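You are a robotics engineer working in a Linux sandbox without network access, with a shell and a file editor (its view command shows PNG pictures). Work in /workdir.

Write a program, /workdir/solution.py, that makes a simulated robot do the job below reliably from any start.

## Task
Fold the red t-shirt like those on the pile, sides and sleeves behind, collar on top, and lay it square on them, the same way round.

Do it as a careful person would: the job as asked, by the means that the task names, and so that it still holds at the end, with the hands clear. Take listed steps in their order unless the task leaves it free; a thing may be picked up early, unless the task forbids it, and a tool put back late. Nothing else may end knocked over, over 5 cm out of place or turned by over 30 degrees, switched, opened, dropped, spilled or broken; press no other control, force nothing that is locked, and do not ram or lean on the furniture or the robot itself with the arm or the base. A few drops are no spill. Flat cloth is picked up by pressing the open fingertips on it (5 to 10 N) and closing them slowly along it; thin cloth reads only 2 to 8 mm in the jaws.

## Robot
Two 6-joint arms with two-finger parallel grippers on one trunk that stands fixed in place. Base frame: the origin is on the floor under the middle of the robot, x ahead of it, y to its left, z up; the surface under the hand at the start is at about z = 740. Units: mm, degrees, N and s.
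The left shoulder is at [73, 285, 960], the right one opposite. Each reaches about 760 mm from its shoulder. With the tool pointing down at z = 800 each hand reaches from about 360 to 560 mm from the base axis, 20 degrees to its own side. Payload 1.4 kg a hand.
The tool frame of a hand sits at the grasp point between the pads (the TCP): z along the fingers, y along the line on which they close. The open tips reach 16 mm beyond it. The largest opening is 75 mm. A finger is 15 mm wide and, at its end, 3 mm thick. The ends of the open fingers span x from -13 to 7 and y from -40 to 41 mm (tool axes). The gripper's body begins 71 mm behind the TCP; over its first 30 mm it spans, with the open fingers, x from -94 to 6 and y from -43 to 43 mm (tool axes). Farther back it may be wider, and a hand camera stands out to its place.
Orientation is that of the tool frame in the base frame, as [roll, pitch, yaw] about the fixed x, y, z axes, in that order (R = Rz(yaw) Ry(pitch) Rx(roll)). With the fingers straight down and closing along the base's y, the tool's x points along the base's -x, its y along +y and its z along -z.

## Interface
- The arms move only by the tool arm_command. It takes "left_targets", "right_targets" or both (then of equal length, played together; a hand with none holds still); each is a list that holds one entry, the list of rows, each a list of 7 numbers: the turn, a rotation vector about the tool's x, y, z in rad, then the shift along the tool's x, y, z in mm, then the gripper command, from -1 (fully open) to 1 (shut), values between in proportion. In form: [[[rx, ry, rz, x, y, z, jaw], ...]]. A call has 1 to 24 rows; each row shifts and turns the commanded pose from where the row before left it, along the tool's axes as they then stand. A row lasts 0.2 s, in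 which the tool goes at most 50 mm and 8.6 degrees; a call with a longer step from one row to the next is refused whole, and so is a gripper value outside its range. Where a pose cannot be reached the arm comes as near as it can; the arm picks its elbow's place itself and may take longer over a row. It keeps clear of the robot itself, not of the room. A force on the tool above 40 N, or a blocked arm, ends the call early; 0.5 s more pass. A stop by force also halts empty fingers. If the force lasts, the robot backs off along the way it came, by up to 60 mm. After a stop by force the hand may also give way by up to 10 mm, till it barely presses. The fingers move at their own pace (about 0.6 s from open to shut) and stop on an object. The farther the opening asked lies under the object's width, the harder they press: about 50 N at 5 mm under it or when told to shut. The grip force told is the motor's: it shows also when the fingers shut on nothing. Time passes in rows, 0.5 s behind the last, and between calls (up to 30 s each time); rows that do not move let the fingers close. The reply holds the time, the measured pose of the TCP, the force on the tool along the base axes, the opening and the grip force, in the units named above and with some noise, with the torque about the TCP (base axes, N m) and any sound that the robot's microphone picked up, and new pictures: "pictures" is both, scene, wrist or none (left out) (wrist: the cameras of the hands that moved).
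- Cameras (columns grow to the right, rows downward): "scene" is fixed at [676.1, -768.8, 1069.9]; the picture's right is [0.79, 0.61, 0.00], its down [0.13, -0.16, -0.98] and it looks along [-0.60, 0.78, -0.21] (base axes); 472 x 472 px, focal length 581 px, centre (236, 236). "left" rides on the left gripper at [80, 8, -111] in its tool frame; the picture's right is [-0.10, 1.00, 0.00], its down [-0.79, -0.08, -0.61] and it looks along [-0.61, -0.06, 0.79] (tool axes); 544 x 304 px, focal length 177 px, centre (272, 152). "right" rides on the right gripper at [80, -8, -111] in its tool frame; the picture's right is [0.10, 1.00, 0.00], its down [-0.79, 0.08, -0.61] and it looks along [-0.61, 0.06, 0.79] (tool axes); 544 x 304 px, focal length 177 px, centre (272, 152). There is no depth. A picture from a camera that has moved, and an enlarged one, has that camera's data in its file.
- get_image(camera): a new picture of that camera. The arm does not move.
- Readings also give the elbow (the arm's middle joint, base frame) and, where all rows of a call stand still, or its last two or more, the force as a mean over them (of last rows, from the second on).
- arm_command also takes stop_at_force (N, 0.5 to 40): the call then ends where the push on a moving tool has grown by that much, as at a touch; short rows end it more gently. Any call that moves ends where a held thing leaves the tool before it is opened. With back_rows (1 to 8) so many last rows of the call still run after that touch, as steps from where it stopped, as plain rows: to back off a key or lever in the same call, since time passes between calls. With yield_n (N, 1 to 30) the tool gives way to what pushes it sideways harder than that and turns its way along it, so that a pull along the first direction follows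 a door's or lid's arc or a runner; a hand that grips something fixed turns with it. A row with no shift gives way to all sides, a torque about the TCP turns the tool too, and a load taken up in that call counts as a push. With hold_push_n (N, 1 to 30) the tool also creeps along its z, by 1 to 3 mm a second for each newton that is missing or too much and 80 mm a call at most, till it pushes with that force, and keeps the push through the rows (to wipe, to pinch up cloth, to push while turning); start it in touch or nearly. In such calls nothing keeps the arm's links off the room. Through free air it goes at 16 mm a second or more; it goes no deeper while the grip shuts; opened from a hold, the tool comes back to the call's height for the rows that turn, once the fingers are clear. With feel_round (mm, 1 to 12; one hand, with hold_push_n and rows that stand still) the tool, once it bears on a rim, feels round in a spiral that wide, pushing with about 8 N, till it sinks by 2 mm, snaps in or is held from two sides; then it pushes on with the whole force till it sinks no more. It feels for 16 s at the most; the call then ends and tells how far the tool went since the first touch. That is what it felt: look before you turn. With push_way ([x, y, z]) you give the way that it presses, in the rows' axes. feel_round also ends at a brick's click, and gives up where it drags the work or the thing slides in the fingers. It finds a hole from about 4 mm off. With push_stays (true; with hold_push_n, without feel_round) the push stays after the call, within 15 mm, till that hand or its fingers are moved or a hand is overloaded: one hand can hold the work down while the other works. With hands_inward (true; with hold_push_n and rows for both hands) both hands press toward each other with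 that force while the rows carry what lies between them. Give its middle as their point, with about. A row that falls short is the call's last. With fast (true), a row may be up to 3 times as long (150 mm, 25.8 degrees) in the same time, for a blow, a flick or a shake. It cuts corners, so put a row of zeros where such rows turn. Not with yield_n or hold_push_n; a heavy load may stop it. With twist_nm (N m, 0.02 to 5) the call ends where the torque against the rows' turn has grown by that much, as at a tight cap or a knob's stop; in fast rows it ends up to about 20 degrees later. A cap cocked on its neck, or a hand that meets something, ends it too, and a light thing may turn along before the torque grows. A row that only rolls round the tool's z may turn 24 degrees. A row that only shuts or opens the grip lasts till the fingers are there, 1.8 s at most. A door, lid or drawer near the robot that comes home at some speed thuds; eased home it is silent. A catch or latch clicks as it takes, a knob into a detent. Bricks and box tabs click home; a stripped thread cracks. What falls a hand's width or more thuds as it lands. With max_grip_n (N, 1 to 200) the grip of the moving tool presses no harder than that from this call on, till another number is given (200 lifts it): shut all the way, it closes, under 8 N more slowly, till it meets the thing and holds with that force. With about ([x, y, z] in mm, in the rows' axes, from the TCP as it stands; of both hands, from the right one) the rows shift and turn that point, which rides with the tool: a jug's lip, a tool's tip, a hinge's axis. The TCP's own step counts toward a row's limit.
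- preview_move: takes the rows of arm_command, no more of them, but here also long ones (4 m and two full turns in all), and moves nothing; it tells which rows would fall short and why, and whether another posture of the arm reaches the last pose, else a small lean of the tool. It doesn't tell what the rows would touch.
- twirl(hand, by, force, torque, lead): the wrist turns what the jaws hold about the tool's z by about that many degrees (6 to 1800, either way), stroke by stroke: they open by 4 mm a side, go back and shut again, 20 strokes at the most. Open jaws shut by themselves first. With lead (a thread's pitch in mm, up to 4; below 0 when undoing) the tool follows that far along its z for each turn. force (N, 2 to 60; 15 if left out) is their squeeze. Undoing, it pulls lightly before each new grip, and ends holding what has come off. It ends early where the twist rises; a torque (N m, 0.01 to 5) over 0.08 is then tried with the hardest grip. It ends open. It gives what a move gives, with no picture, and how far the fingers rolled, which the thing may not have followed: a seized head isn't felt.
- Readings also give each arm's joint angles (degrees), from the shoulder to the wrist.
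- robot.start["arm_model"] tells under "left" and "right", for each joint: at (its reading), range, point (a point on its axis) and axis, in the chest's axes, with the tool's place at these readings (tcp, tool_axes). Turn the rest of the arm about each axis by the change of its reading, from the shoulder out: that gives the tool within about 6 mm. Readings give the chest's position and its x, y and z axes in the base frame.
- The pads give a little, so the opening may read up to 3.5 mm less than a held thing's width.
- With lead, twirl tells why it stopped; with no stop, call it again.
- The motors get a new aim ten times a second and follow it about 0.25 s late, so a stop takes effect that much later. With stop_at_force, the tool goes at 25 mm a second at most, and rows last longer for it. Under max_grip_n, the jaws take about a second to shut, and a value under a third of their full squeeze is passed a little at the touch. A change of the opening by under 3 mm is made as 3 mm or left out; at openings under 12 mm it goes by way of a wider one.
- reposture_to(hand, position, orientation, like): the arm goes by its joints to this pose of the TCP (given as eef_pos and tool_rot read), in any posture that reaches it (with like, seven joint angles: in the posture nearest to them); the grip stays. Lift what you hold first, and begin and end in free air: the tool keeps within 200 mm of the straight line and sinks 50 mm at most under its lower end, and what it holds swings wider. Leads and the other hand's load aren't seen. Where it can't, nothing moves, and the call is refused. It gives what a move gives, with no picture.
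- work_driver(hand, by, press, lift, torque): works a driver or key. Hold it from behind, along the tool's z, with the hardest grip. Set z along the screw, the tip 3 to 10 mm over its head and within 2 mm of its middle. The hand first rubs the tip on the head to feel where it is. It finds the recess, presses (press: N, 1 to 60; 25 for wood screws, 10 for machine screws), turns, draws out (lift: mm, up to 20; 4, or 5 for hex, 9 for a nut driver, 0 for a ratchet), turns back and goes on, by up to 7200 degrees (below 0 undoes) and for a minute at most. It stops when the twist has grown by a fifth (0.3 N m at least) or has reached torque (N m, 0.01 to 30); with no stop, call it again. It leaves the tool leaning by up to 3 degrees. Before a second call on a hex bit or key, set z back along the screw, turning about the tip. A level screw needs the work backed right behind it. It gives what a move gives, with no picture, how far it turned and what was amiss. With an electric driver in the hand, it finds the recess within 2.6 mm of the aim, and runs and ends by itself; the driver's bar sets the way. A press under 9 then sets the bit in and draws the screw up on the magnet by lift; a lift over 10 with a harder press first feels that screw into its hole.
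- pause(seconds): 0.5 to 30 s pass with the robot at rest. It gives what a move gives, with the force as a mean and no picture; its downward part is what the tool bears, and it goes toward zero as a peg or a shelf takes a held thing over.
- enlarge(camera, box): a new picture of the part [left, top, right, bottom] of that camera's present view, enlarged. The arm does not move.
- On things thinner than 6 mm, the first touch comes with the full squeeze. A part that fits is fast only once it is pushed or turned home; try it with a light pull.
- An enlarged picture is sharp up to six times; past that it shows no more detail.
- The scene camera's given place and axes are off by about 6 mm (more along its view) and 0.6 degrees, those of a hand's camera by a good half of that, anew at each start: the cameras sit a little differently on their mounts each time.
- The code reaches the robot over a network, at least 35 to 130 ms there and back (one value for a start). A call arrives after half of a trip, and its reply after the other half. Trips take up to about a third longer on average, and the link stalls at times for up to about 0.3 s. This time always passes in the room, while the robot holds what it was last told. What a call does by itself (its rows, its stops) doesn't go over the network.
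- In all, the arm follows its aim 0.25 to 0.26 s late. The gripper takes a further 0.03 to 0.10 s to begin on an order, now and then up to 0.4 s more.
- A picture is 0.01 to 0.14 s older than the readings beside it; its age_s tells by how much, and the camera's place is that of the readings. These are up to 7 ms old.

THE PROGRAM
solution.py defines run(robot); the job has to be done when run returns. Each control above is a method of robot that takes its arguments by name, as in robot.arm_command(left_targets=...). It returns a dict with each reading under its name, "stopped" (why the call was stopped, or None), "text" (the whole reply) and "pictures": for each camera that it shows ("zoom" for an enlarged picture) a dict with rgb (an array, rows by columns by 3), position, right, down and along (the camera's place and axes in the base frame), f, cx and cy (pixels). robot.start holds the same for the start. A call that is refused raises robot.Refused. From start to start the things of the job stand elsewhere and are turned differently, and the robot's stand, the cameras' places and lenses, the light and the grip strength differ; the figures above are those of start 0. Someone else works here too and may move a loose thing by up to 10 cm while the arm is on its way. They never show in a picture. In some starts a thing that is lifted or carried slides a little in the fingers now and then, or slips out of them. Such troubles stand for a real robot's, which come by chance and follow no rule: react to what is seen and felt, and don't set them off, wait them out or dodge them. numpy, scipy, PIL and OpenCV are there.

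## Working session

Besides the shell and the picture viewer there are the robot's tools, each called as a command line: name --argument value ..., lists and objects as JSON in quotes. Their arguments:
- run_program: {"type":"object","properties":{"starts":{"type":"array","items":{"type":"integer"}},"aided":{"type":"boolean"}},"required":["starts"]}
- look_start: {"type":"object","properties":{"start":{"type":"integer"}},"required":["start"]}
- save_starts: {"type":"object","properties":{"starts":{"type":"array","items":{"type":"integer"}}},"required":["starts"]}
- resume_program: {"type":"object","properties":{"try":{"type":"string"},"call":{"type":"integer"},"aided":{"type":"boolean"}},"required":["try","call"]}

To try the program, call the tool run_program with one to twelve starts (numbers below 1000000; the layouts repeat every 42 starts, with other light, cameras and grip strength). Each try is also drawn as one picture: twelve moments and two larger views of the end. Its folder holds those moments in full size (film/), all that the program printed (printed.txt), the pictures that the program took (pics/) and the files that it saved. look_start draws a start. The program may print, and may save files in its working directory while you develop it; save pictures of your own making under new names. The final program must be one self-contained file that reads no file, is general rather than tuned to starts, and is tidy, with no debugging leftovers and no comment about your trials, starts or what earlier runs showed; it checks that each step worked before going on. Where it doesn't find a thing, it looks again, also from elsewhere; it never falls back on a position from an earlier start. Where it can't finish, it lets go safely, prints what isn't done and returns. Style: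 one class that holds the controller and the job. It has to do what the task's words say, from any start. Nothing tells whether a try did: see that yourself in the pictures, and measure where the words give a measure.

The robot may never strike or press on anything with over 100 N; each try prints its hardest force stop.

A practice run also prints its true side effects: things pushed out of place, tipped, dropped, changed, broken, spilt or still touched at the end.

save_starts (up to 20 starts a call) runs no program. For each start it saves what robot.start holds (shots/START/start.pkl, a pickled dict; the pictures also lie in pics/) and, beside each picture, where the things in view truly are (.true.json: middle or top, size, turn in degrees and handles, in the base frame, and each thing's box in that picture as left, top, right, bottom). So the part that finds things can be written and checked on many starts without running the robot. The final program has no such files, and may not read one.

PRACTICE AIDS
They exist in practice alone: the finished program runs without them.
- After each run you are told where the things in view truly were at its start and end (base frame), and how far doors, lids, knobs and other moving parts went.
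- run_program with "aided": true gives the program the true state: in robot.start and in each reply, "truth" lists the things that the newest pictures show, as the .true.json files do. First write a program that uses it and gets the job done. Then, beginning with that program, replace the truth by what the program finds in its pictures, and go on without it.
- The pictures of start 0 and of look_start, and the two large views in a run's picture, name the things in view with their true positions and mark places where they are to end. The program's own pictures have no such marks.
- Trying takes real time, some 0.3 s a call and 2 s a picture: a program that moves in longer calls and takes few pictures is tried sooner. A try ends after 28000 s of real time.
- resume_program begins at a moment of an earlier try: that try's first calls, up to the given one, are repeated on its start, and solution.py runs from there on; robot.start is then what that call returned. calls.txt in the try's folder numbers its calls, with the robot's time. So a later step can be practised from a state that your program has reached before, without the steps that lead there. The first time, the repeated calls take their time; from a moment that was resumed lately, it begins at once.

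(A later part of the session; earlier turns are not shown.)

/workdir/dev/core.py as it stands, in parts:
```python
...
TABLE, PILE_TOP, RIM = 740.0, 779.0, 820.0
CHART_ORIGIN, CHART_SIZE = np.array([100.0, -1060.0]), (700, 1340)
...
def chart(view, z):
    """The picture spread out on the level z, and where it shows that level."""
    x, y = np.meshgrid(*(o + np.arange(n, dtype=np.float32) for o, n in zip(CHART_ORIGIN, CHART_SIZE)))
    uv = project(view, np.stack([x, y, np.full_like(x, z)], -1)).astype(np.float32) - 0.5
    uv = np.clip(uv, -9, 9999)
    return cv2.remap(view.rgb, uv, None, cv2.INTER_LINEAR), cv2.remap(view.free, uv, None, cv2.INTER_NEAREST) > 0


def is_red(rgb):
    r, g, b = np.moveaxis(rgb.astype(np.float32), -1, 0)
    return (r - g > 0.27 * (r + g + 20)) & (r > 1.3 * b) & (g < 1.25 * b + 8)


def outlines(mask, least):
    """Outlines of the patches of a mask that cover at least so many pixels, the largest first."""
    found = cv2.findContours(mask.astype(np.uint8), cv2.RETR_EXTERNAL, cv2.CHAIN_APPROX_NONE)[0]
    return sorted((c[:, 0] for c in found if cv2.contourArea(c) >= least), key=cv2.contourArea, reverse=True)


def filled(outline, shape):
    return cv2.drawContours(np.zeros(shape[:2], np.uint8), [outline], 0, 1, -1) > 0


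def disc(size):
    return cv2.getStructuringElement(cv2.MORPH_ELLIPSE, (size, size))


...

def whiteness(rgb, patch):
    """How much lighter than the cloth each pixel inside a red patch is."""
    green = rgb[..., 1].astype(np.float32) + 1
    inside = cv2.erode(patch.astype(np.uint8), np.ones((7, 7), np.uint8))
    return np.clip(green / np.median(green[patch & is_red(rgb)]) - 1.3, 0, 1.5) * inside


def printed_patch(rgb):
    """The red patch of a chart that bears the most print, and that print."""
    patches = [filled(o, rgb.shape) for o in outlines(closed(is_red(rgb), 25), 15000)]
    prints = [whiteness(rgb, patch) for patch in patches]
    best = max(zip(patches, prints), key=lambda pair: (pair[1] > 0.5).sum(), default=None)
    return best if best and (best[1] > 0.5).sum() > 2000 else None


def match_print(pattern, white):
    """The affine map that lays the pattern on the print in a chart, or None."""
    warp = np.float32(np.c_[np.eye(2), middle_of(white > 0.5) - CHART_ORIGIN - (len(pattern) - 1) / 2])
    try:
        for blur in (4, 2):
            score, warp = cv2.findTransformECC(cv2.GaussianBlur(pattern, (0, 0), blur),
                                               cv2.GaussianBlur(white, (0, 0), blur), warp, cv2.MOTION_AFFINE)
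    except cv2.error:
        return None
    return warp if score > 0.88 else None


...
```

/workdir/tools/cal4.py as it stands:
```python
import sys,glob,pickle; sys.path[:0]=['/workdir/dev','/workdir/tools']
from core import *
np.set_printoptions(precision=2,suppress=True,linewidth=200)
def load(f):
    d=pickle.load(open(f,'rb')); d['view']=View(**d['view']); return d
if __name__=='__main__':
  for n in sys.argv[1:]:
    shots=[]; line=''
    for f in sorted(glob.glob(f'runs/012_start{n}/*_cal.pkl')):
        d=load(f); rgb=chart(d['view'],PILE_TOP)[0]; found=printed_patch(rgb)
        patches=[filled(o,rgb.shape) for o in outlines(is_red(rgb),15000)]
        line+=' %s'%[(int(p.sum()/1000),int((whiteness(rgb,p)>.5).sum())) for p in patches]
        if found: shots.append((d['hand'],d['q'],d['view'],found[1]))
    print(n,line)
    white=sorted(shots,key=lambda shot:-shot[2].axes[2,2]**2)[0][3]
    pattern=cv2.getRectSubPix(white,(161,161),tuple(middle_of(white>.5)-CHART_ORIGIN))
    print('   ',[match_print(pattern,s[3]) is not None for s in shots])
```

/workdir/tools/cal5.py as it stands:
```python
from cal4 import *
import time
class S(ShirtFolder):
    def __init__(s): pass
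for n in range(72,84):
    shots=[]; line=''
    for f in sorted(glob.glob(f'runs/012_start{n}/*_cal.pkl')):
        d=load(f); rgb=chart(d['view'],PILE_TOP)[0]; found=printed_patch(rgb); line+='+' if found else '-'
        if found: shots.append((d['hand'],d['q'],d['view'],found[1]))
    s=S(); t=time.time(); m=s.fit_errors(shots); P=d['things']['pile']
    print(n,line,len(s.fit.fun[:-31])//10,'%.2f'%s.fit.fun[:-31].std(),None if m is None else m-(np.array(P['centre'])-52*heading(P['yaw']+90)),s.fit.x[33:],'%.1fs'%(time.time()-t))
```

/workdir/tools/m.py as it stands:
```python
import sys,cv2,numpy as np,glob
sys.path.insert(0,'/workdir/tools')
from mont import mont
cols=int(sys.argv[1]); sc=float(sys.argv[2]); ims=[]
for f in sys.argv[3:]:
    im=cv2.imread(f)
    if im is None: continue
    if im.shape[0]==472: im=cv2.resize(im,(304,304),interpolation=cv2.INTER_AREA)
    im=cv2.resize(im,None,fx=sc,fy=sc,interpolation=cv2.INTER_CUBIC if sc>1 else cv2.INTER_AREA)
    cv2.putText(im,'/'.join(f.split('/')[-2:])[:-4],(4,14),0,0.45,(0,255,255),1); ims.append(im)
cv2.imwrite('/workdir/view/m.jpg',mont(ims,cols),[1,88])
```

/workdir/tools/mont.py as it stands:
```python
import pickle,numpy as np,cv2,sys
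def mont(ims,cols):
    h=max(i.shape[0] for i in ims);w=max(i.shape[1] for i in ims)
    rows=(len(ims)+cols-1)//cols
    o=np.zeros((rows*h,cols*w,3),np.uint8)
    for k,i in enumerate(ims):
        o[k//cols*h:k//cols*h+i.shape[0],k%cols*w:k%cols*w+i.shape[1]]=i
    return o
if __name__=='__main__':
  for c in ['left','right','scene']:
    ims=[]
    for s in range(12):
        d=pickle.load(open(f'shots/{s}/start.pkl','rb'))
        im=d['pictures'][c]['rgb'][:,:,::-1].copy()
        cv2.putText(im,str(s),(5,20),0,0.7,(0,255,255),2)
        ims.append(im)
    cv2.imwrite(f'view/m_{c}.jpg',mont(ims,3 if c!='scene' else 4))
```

```bash
cd /workdir; head -c 1500 runs/011_start60/trace.txt 2>/dev/null | head -3 | cut -c1-250; ls runs/011_start60 | tr '\n' ' '; for n in 60 61 62 63; do grep -n -E "corner|up|shut" runs/011_start$n/log.txt | head -5 | cut -c1-170; done; sed -n 1,22p runs/011_start60/trace.txt | sed -e 's/.*|//' | cut -c1-150
```

```text
1 sim 0.0 (+0.0) real 1 (+1) L [303.7, 297.9, 984.8] 75.0 R [242.0, -310.1, 986.0] [0.8, 0.0, 0.3] 75.0 ([[429.0, -183.0, 745.0], [438.0, -255.0, 745.0], [337.0, -312.0, 745.0], [511.0, -206.0, 745.0]], [412.0, -346.0, 749.0], 0.2)
2 sim 0.0 (+0.0) real 3 (+1) L [303.7, 297.9, 984.8] 75.0 R [242.0, -310.1, 986.0] [0.8, 0.0, 0.3] 75.0 ([[429.0, -183.0, 745.0], [438.0, -255.0, 745.0], [337.0, -312.0, 745.0], [511.0, -206.0, 745.0]], [412.0, -346.0, 749.0], 0.2)
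3 sim 3.5 (+3.5) real 10 (+7) L [298.6, 149.9, 979.1] 0.0 R [452.0, -394.2, 930.5] [0.9, 0.0, -0.3] 0.0 ([[429.0, -183.0, 745.0], [438.0, -255.0, 745.0], [337.0, -312.0, 745.0], [511.0, -206.0, 745.0]], [412.0, -346.0, 749.0], 0.2)
a0.pkl a0.png a0l.pkl a0l.png b.pkl b.png bz.pkl bz.png calls.txt film film.png g1.pkl g1.png g2.pkl g2.png h.pkl h.png hz.pkl hz.png k.pkl k.png kz.pkl kz.png log.txt m1.pkl m1.png m2.pkl m2.png pics printed.txt s_left.pkl s_left.png s_right.pkl s_right.png s_scene.pkl s_scene.png solution.py t0.pkl t0.png t0z.pkl t0z.png trace.txt 2:shut right t 10.7 p [353.0, -326.3, 760.6] r [-180.0, 0.8, -178.7] F [-0.5, 0.5, 7.2] op 2.8 g 52.8
3:up right t 14.6 p [453.4, -202.3, 1367.5] r [170.5, 88.2, -175.1] F [-1.0, -0.7, -2.4] op 2.8 g 52.9
4:corner [501.0, -147.0, 973.0]
6:shut left t 23.8 p [493.5, -142.3, 980.6] r [-160.9, 89.6, 153.5] F [-0.9, 0.9, -0.7] op 3.2 g 53.3
9:{'name': 'red t-shirt', 'centre': [446.0, -6.0, 1253.0], 'corners': [[360.0, -14.0, 1077.0], [384.0, -81.0, 1107.0], [530.0, -37.0, 1080.0], [496.0, 63.0, 1180.0]], 'to
2:shut right t 17.0 p [343.0, -381.4, 761.1] r [179.7, 0.1, -170.4] F [-0.7, 0.2, 7.1] op 4.0 g 9.9
3:shut again right t 17.8 p [343.0, -381.4, 761.1] r [179.7, 0.1, -170.4] F [-1.6, 0.9, 7.8] op 4.0 g 10.0
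4:up right t 21.5 p [453.5, -198.8, 1367.8] r [-177.0, 88.2, -162.1] F [0.7, -0.5, 0.5] op 3.8 g 9.5
5:corner [522.0, -152.0, 970.0]
7:shut left t 30.6 p [505.9, -155.2, 978.1] r [-41.5, 89.9, -87.5] F [0.1, 1.0, 0.0] op 1.0 g 56.1
2:shut right t 16.9 p [355.7, -394.1, 760.2] r [179.8, -0.2, -163.7] F [-0.7, -0.1, 8.2] op 3.0 g 52.4
3:up right t 21.0 p [450.7, -200.3, 1366.1] r [175.8, 88.7, -169.5] F [0.9, 0.1, 0.9] op 3.0 g 52.5
4:corner [515.0, -181.0, 956.0]
6:shut left t 33.7 p [510.8, -175.6, 969.0] r [-4.1, 89.4, -50.7] F [-0.5, -0.3, 0.0] op 4.0 g 13.6
9:{'name': 'red t-shirt', 'centre': [428.0, -15.0, 1389.0], 'corners': [[377.0, 61.0, 1488.0], [378.0, -97.0, 1236.0], [522.0, -55.0, 1303.0], [458.0, 53.0, 1393.0]], 'to
2:shut right t 15.7 p [314.9, -396.8, 760.5] r [179.6, -0.1, 172.9] F [-0.7, 1.2, 7.4] op 4.9 g 7.9
3:shut again right t 16.6 p [314.9, -396.8, 760.5] r [179.6, -0.1, 172.9] F [0.3, -0.4, 7.8] op 4.9 g 8.0
4:up right t 20.4 p [450.5, -200.2, 1369.0] r [169.0, 88.6, -175.9] F [-0.8, 0.7, -1.4] op 4.7 g 7.0
5:corner [508.0, -175.0, 966.0]
7:shut left t 29.7 p [502.4, -164.4, 975.8] r [-137.1, 89.8, 176.7] F [-0.2, 0.7, 0.1] op 2.6 g 60.1
1 sim 0.0 (+0.0) real 1 (+1) L [303.7, 297.9, 984.8] 75.0 R [242.0, -310.1, 986.0] [0.8, 0.0, 0.3] 75.0 ([[429.0, -183.0, 745.0], [438.0, -255.0, 745.
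2 sim 0.0 (+0.0) real 3 (+1) L [303.7, 297.9, 984.8] 75.0 R [242.0, -310.1, 986.0] [0.8, 0.0, 0.3] 75.0 ([[429.0, -183.0, 745.0], [438.0, -255.0, 745.
3 sim 3.5 (+3.5) real 10 (+7) L [298.6, 149.9, 979.1] 0.0 R [452.0, -394.2, 930.5] [0.9, 0.0, -0.3] 0.0 ([[429.0, -183.0, 745.0], [438.0, -255.0, 745.
4 sim 3.5 (+0.0) real 11 (+1) L [298.6, 149.9, 979.1] 0.0 R [452.0, -394.2, 930.5] [0.9, 0.0, -0.3] 0.0 ([[429.0, -183.0, 745.0], [438.0, -255.0, 745.
5 sim 3.5 (+0.0) real 12 (+1) L [298.6, 149.9, 979.1] 0.0 R [452.0, -394.2, 930.5] [0.9, 0.0, -0.3] 0.0 ([[429.0, -183.0, 745.0], [438.0, -255.0, 745.
6 sim 7.0 (+3.5) real 18 (+7) L [298.8, 150.0, 979.2] 0.0 R [351.5, -323.8, 900.3] [1.5, -0.3, 0.1] 44.6 ([[429.0, -183.0, 745.0], [438.0, -255.0, 745
7 sim 8.5 (+1.5) real 41 (+22) L [298.8, 150.0, 979.2] 0.0 R [353.0, -325.9, 771.2] [-0.4, 0.4, 2.4] 44.4 ([[429.0, -183.0, 745.0], [438.0, -256.0, 74
8 sim 10.7 (+2.2) real 122 (+81) L [298.8, 150.0, 979.3] 0.0 R [353.0, -326.3, 760.6] [-0.5, 0.5, 7.2] 2.8 ([[428.0, -183.0, 745.0], [435.0, -258.0, 7
9 sim 14.6 (+3.9) real 235 (+114) L [298.9, 149.9, 979.3] 0.0 R [453.4, -202.3, 1367.5] [-1.0, -0.7, -2.4] 2.8 ([[500.0, -230.0, 966.0], [528.0, -213.
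10 sim 17.9 (+3.3) real 298 (+63) L [325.7, 64.8, 1097.0] 0.0 R [453.4, -201.4, 1368.2] [0.8, -0.6, -1.9] 2.8 ([[488.0, -241.0, 968.0], [523.0, -218.0
11 sim 17.9 (+0.0) real 299 (+1) L [325.7, 64.8, 1097.0] 0.0 R [453.4, -201.4, 1368.2] [0.8, -0.6, -1.9] 2.8 ([[488.0, -242.0, 968.0], [523.0, -218.0,
12 sim 17.9 (+0.0) real 302 (+2) L [325.7, 64.8, 1097.0] 0.0 R [453.4, -201.4, 1368.2] [0.8, -0.6, -1.9] 2.8 ([[489.0, -242.0, 968.0], [524.0, -219.0,
13 sim 17.9 (+0.0) real 303 (+2) L [325.7, 64.8, 1097.0] 0.0 R [453.4, -201.4, 1368.2] [0.8, -0.6, -1.9] 2.8 ([[490.0, -242.0, 968.0], [524.0, -219.0,
14 sim 20.5 (+2.6) real 329 (+26) L [408.2, -56.5, 974.7] 74.8 R [453.4, -201.4, 1368.3] [-0.9, 0.1, -0.4] 2.8 ([[485.0, -240.0, 967.0], [522.0, -219.
15 sim 20.5 (+0.0) real 332 (+2) L [408.2, -56.5, 974.7] 74.8 R [453.4, -201.4, 1368.3] [-0.9, 0.1, -0.4] 2.8 ([[486.0, -240.0, 967.0], [522.0, -219.0
16 sim 21.8 (+1.3) real 346 (+14) L [492.1, -143.4, 982.1] 54.8 R [453.3, -201.4, 1368.3] [-1.5, 0.7, -0.4] 2.8 ([[493.0, -247.0, 969.0], [524.0, -225
17 sim 21.8 (+0.0) real 347 (+1) L [492.1, -143.4, 982.1] 54.8 R [453.3, -201.4, 1368.3] [-1.5, 0.7, -0.4] 2.8 ([[493.0, -248.0, 969.0], [524.0, -225.
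18 sim 23.8 (+2.0) real 367 (+21) L [493.5, -142.3, 980.6] 3.2 R [453.3, -201.3, 1368.3] [0.2, 0.3, -1.1] 2.8 ([[488.0, -243.0, 968.0], [521.0, -225.0
19 sim 25.5 (+1.7) real 396 (+28) L [449.9, -133.2, 1145.4] 3.2 R [404.3, -378.6, 1252.6] [0.7, 1.2, -0.4] 2.8 ([[411.0, -140.0, 941.0], [437.0, -323.
20 sim 26.6 (+1.1) real 422 (+27) L [450.0, -133.0, 1145.5] 3.2 R [404.3, -379.0, 1254.2] [-0.1, 0.3, -0.7] 75.0 ([[404.0, -79.0, 944.0], [359.0, -75.
21 sim 29.4 (+2.8) real 489 (+66) L [470.6, 10.0, 1395.2] 3.2 R [392.3, -267.6, 958.2] [0.6, -0.6, -0.3] 44.0 ([[416.0, 45.0, 1194.0], [391.0, 23.0, 1
22 sim 30.9 (+1.5) real 532 (+44) L [469.9, 10.1, 1396.7] 3.2 R [426.7, -144.1, 808.8] [1.0, -0.1, 0.2] 44.0 ([[409.0, 37.0, 1194.0], [385.0, 11.0, 10
```

```bash
cd /workdir; cat > /tmp/h.py <<'E'
import pickle,numpy as np,glob,json
for n in range(60,72):
    try: d=pickle.load(open(f'/workdir/runs/011_start{n}/g1.pkl','rb'))
    except Exception as e: print(n,e); continue
    if n==60: print(d.keys())
    T=[t for t in d['truth'] if t['name']=='red t-shirt'][0]
    C=np.array(T['own_corners']+[T['neck']]); tip=np.array([468,-197,1367])
    print(n,(C-tip).astype(int).tolist())
E
python3 /tmp/h.py; python3 tools/m.py 4 0.75 runs/011_start*/g1.png
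```

```text
dict_keys(['position', 'right', 'down', 'along', 'f', 'cx', 'cy', 'age_s', 'rgb', 'cam', 'state'])Traceback (most recent call last):
  File "/tmp/h.py", line 6, in <module>
    T=[t for t in d['truth'] if t['name']=='red t-shirt'][0]
                  ~^^^^^^^^^
KeyError: 'truth'
```

View /workdir/view/m.jpg

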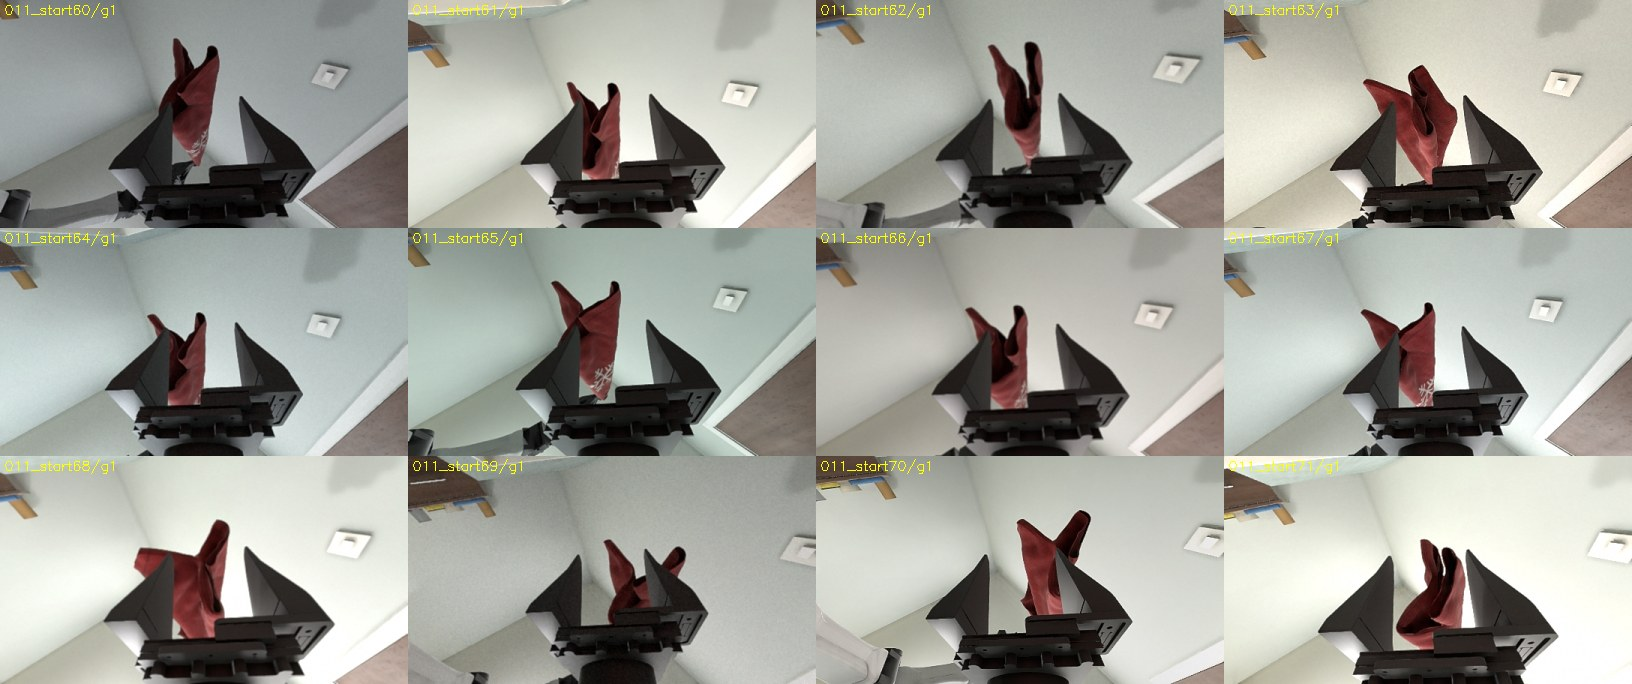

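```bash
cd /workdir; sed -i "s/d\['truth'\]/d['state']['truth']/" /tmp/h.py; python3 /tmp/h.py; python3 - <<'E'
import numpy as np
print('76',(np.array([[519.0, -237.0, 921.0], [488.0, -269.0, 1074.0], [466.0, -228.0, 1343.0], [505.0, -278.0, 928.0],[454.0, -166.0, 1137.0]])-[471,-211,1352]).astype(int).tolist())
E
python3 tools/m.py 4 0.75 runs/011_start6[0-7]/hz.png; ls runs/012_start76/film
```

```text
dict_keys(['position', 'right', 'down', 'along', 'f', 'cx', 'cy', 'age_s', 'rgb', 'cam', 'state'])
60 [[18, -43, -400], [54, -22, -239], [-8, -14, -2], [23, 55, -394], [43, -50, -175]]
61 [[-2, -46, -406], [47, -19, -248], [-2, -3, -9], [37, 41, -399], [22, -52, -184]]
62 [[2, -46, -418], [46, -28, -262], [5, 1, -30], [40, 24, -411], [53, -57, -194]]
63 [[-52, -32, -407], [37, -57, -247], [3, 0, -24], [31, 34, -401], [67, -7, -188]]
64 [[-23, -37, -395], [38, -20, -240], [-8, -6, -2], [35, 45, -391], [-12, -39, -180]]
65 [[-32, -38, -392], [7, -44, -236], [-8, -3, -1], [24, 69, -385], [-3, -36, -175]]
66 [[-27, -45, -394], [40, -20, -239], [-6, -6, -5], [31, 35, -388], [28, -55, -170]]
67 [[-27, -41, -408], [17, -50, -250], [3, -1, -18], [51, 57, -400], [26, -50, -187]]
68 [[-53, 7, -418], [-13, -36, -264], [-3, 6, -13], [66, 21, -410], [-27, -47, -192]]
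69 [[-27, -38, -398], [27, -24, -242], [-11, 5, -5], [21, 72, -390], [11, -41, -175]]
70 [[-36, -30, -402], [17, -44, -245], [-9, 5, -11], [40, 28, -398], [-16, -64, -184]]
71 [[22, -25, -396], [57, -4, -238], [2, 7, -29], [22, 40, -390], [55, -44, -172]]
76 [[48, -26, -431], [17, -58, -278], [-5, -17, -9], [34, -67, -424], [-17, 45, -215]]
00_0s.png
01_16s.png
02_29s.png
03_39s.png
04_55s.png
05_68s.png
06_80s.png
07_95s.png
08_108s.png
09_122s.png
10_140s.png
11_151s.png
```

View /workdir/view/m.jpg

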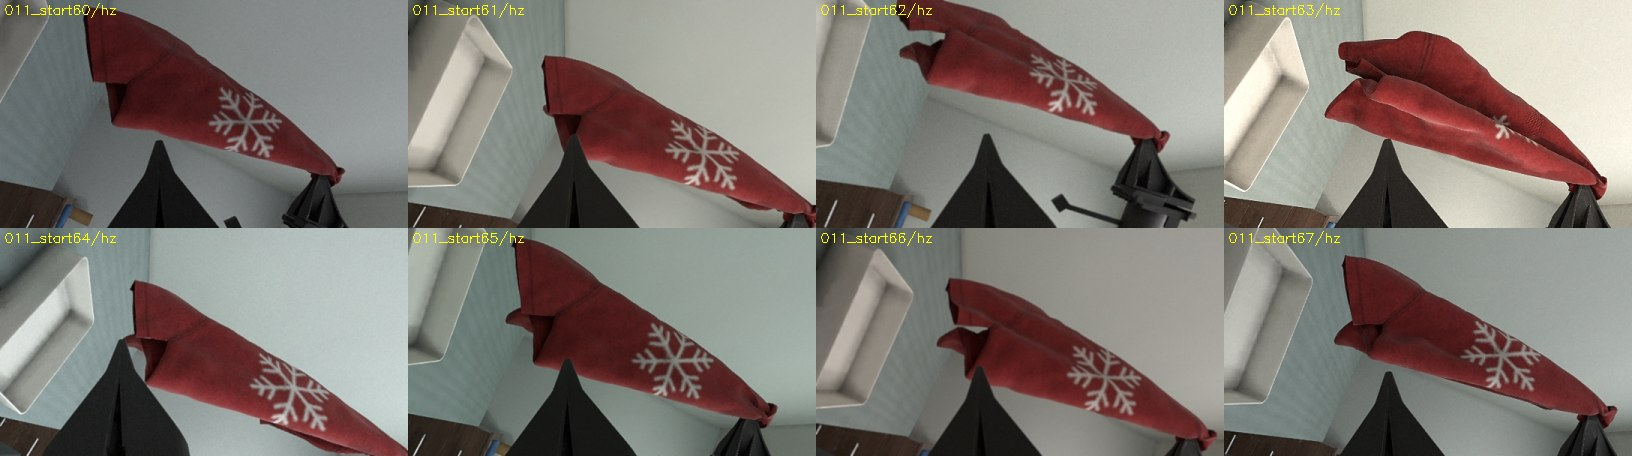

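```bash
cd /workdir; for n in 69 70 71; do echo == $n; grep -v "^{" runs/011_start$n/log.txt | cut -c1-150 | head -14; done; python3 tools/m.py 3 1 runs/011_start69/g2.png runs/011_start70/g2.png runs/011_start71/g2.png runs/011_start60/s_scene.png runs/011_start60/t0z.png runs/011_start64/t0z.png
```

```text
== 69
above right t 8.1 p [378.5, -379.9, 770.1] r [-180.0, -0.2, -173.2] F [-0.2, 0.1, 2.1] op 44.7 g 0.1
shut right t 10.9 p [377.5, -377.5, 761.2] r [179.3, -0.5, -173.3] F [-1.1, 0.6, 7.7] op 3.3 g 55.8
up right t 14.7 p [448.8, -198.0, 1364.6] r [176.4, 88.5, -169.2] F [-0.2, -0.4, -3.0] op 3.3 g 55.9
corner [435.0, -265.0, 974.0]
at left t 22.3 p [442.4, -238.2, 982.8] r [16.4, 89.6, -38.4] F [-1.2, 1.8, 0.8] op 54.9 g 0.0
shut left t 28.0 p [442.1, -239.1, 982.5] r [14.7, 89.7, -40.0] F [-0.3, 0.0, 0.1] op 0.0 g 0.9
== 70
above right t 6.0 p [357.7, -425.4, 773.1] r [-180.0, 0.3, -174.9] F [0.1, 1.1, 0.5] op 44.6 g 0.1
shut right t 8.9 p [357.1, -426.1, 761.1] r [-180.0, 0.4, -175.1] F [0.4, 0.4, 7.5] op 2.9 g 58.2
up right t 12.7 p [448.1, -202.1, 1367.4] r [151.8, 88.4, 166.4] F [-0.3, 0.3, -1.2] op 2.9 g 58.2
corner [447.0, -249.0, 970.0]
at left t 20.1 p [432.1, -229.7, 978.4] r [-9.0, 89.5, -63.8] F [-2.0, 1.2, 1.2] op 54.7 g 0.0
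shut left t 21.4 p [432.9, -229.4, 976.1] r [-42.0, 89.6, -96.7] F [-1.0, -0.5, 1.3] op 1.1 g 58.5
  stopped: stopped in row 5 (left hand): the held thing left the tool; the commanded pose is now the measured one
basket right t 29.7 p [417.9, -236.2, 807.8] r [179.5, 20.3, -175.4] F [0.1, -0.6, -0.5] op 3.6 g 58.4
aside right t 32.9 p [375.1, -738.8, 813.0] r [178.7, 21.9, 171.8] F [-2.0, 4.3, 0.9] op 3.6 g 58.5
  stopped: stopped in row 21 (right hand): the force on the tool passed its limit at 40 N (the readings are from after the stop); the commanded pose i
  stopped: stopped in row 2 (right hand): the force on the tool passed its limit at 40 N (the readings are from after the stop); the commanded pose is
corner [387.0, -875.0, 749.0]
at right t 44.8 p [421.9, -711.6, 832.9] r [-104.1, 78.1, -155.6] F [-0.4, -0.7, 1.2] op 54.7 g 0.1
shut right t 46.1 p [422.1, -711.5, 833.3] r [-103.5, 78.2, -155.1] F [-0.4, 0.0, 0.1] op 0.0 g 44.3
== 71
above right t 10.3 p [315.0, -389.0, 768.5] r [-179.9, 0.0, -178.2] F [-0.2, -0.9, 0.2] op 45.1 g 0.0
shut right t 14.3 p [313.5, -385.0, 760.2] r [179.0, -0.4, -178.4] F [-0.2, 0.8, 7.4] op 3.6 g 55.3
up right t 18.2 p [447.7, -195.1, 1368.9] r [-146.8, 88.4, -132.5] F [1.0, 0.5, 0.0] op 3.4 g 54.9
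corner [508.0, -254.0, 978.0]
at left t 25.5 p [492.4, -222.7, 980.7] r [12.2, 89.6, -38.4] F [-1.9, 2.2, 0.7] op 54.9 g 0.1
shut left t 27.6 p [492.2, -223.9, 980.0] r [12.9, 89.8, -37.8] F [-0.1, 0.8, 0.2] op 0.3 g 54.5
```

View /workdir/view/m.jpg

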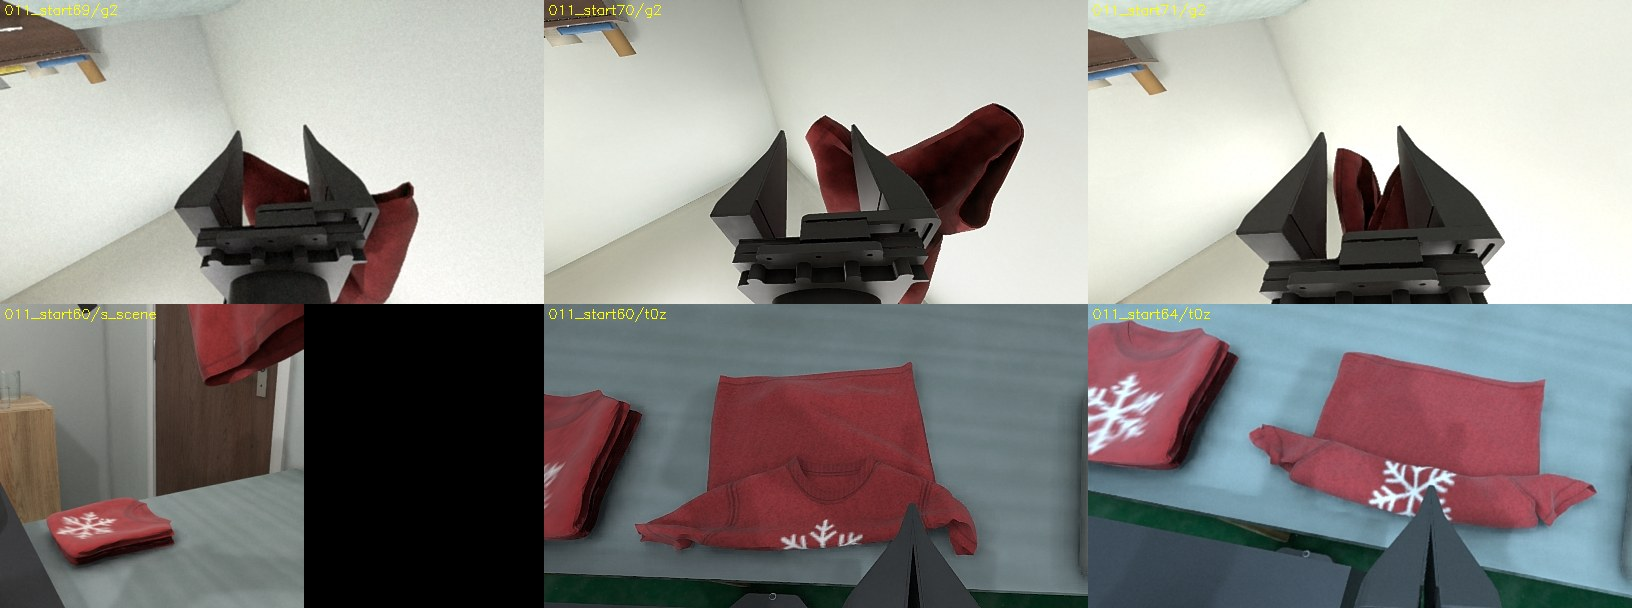

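```bash
cd /workdir; cat > /tmp/c.py <<'E'
import sys; sys.path.insert(0,'/workdir/tools')
from cal4 import *
rows=[]
for n in (81,74,75):
    ims=[]
    for f in sorted(glob.glob(f'runs/012_start{n}/*_cal.pkl'))[:7]:
        d=load(f); rgb=chart(d['view'],PILE_TOP)[0]; found=printed_patch(rgb)
        c=(np.array(d['things']['pile']['centre'][:2])-[30,0]-CHART_ORIGIN)
        a=cv2.getRectSubPix(rgb,(240,240),tuple(c))[...,::-1]; w=cv2.getRectSubPix(found[1],(240,240),tuple(c)) if found else np.zeros((240,240))
        ims.append(np.vstack([a,np.uint8(np.dstack([w*170]*3))]))
    rows.append(np.hstack(ims))
cv2.imwrite('view/m.jpg',np.vstack(rows[:2]))
E
python3 /tmp/c.py
```

```text
(no output)
```

View /workdir/view/m.jpg

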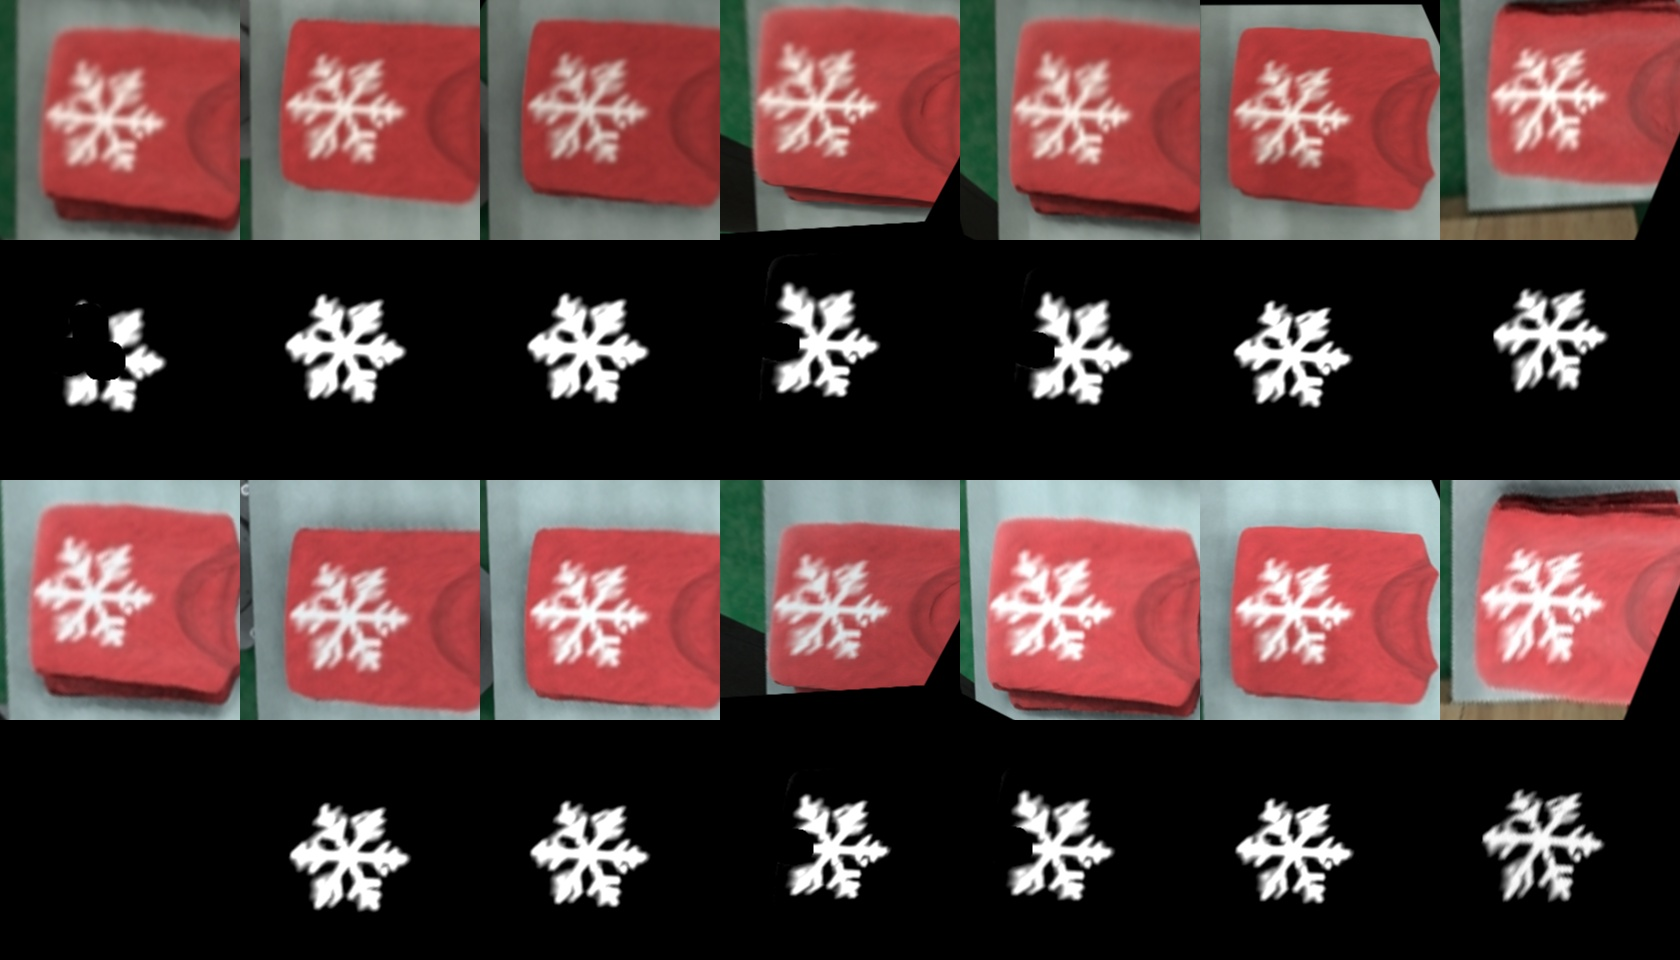

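```bash
cd /workdir; python3 - <<'E'
p='/workdir/dev/core.py'; s=open(p).read()
a=s.index('def is_red'); b=s.index('def outlines')
s=s[:a]+'''def redness(rgb):
    r, g, b = np.moveaxis(rgb.astype(np.float32), -1, 0)
    return (r - g - 2 * np.maximum(g - b, 0)) / (r + g + 20)


def is_red(rgb):
    return redness(rgb) > 0.16


'''+s[b:]
a=s.index('def whiteness'); b=s.index('def match_print')
s=s[:a]+'''def whiteness(rgb, patch):
    """How white the largest light spot inside a red patch is, from 0 to 1."""
    white = np.clip(1 - redness(rgb) / 0.3, 0, 1) * cv2.erode(patch.astype(np.uint8), disc(7))
    spots = outlines(white > 0.5, 0)
    return white * cv2.dilate(filled(spots[0], rgb.shape).astype(np.uint8), disc(15)) if spots else 0 * white


def printed_patch(rgb):
    """The convex red patch of a chart that bears the most print, and that print."""
    patches = [filled(cv2.convexHull(o), rgb.shape) for o in outlines(is_red(rgb), 15000)]
    prints = [whiteness(rgb, patch) for patch in patches]
    best = max(zip(patches, prints), key=lambda pair: (pair[1] > 0.5).sum(), default=None)
    return best if best and (best[1] > 0.5).sum() > 2000 else None


'''+s[b:]
open(p,'w').write(s)
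E
python3 tools/cal5.py; python3 /tmp/c.py
cat > /tmp/r.py <<'E'
import sys,glob; sys.path.insert(0,'/workdir/dev')
from core import *
fs=['runs/012_start72/04_cal.png','runs/012_start81/06_cal.png','runs/012_start81/09_cal.png','runs/012_start76/20_hang.png','runs/011_start70/g2.png','runs/011_start69/g1.png','runs/011_start60/hz.png','runs/012_start81/01_cal.png']
o=[]
for f in fs:
    im=cv2.imread(f); m=is_red(im[...,::-1]); im[m]=(255,0,0); o.append(cv2.resize(im,None,fx=.7,fy=.7))
cv2.imwrite('view/m.jpg',np.vstack([np.hstack(o[:4]),np.hstack(o[4:])]))
E
python3 /tmp/r.py
```

```text
72 ++++++++++++ 12 0.33 [1.78 5.1  6.11] [ 0.01  0.03 -0.02 -0.  ] 0.7s
73 ++++++++++++ 12 0.36 [2.74 0.16 5.9 ] [ 0.09 -0.07  0.03  0.11] 0.7s
74 ++++++++++++ 12 0.35 [1.08 5.58 6.05] [-0.    0.01  0.01 -0.02] 0.7s
75 ++++++++++++ 12 0.38 [1.36 6.82 5.69] [ 0.1  -0.12  0.04  0.13] 0.7s
76 ++++++++++++ 11 0.33 [1.4  2.49 7.14] [-0.02  0.    0.   -0.04] 1.5s
77 ++++++++++++ 12 0.32 [ 1.72 -0.26  5.11] [ 0.05  0.04 -0.01  0.05] 0.8s
78 ++++++++++++ 12 0.29 [ 1.8  -0.94  5.15] [-0.01  0.08 -0.   -0.07] 0.7s
79 ++++++++++++ 12 0.35 [1.23 8.07 5.92] [ 0.03 -0.04 -0.03  0.03] 0.7s
80 ++++++++++++ 12 0.31 [0.67 0.5  5.54] [-0.    0.    0.03 -0.04] 0.7s
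81 ++++++++++++ 12 0.32 [1.39 4.51 6.15] [ 0.01  0.02 -0.03 -0.01] 0.7s
82 ++++++++++++ 12 0.30 [ 0.92 -0.4   5.55] [-0.03  0.15 -0.03 -0.08] 0.7s
83 ++++++++++++ 12 0.29 [2.74 5.63 5.95] [-0.02 -0.    0.02 -0.06] 0.7s
```

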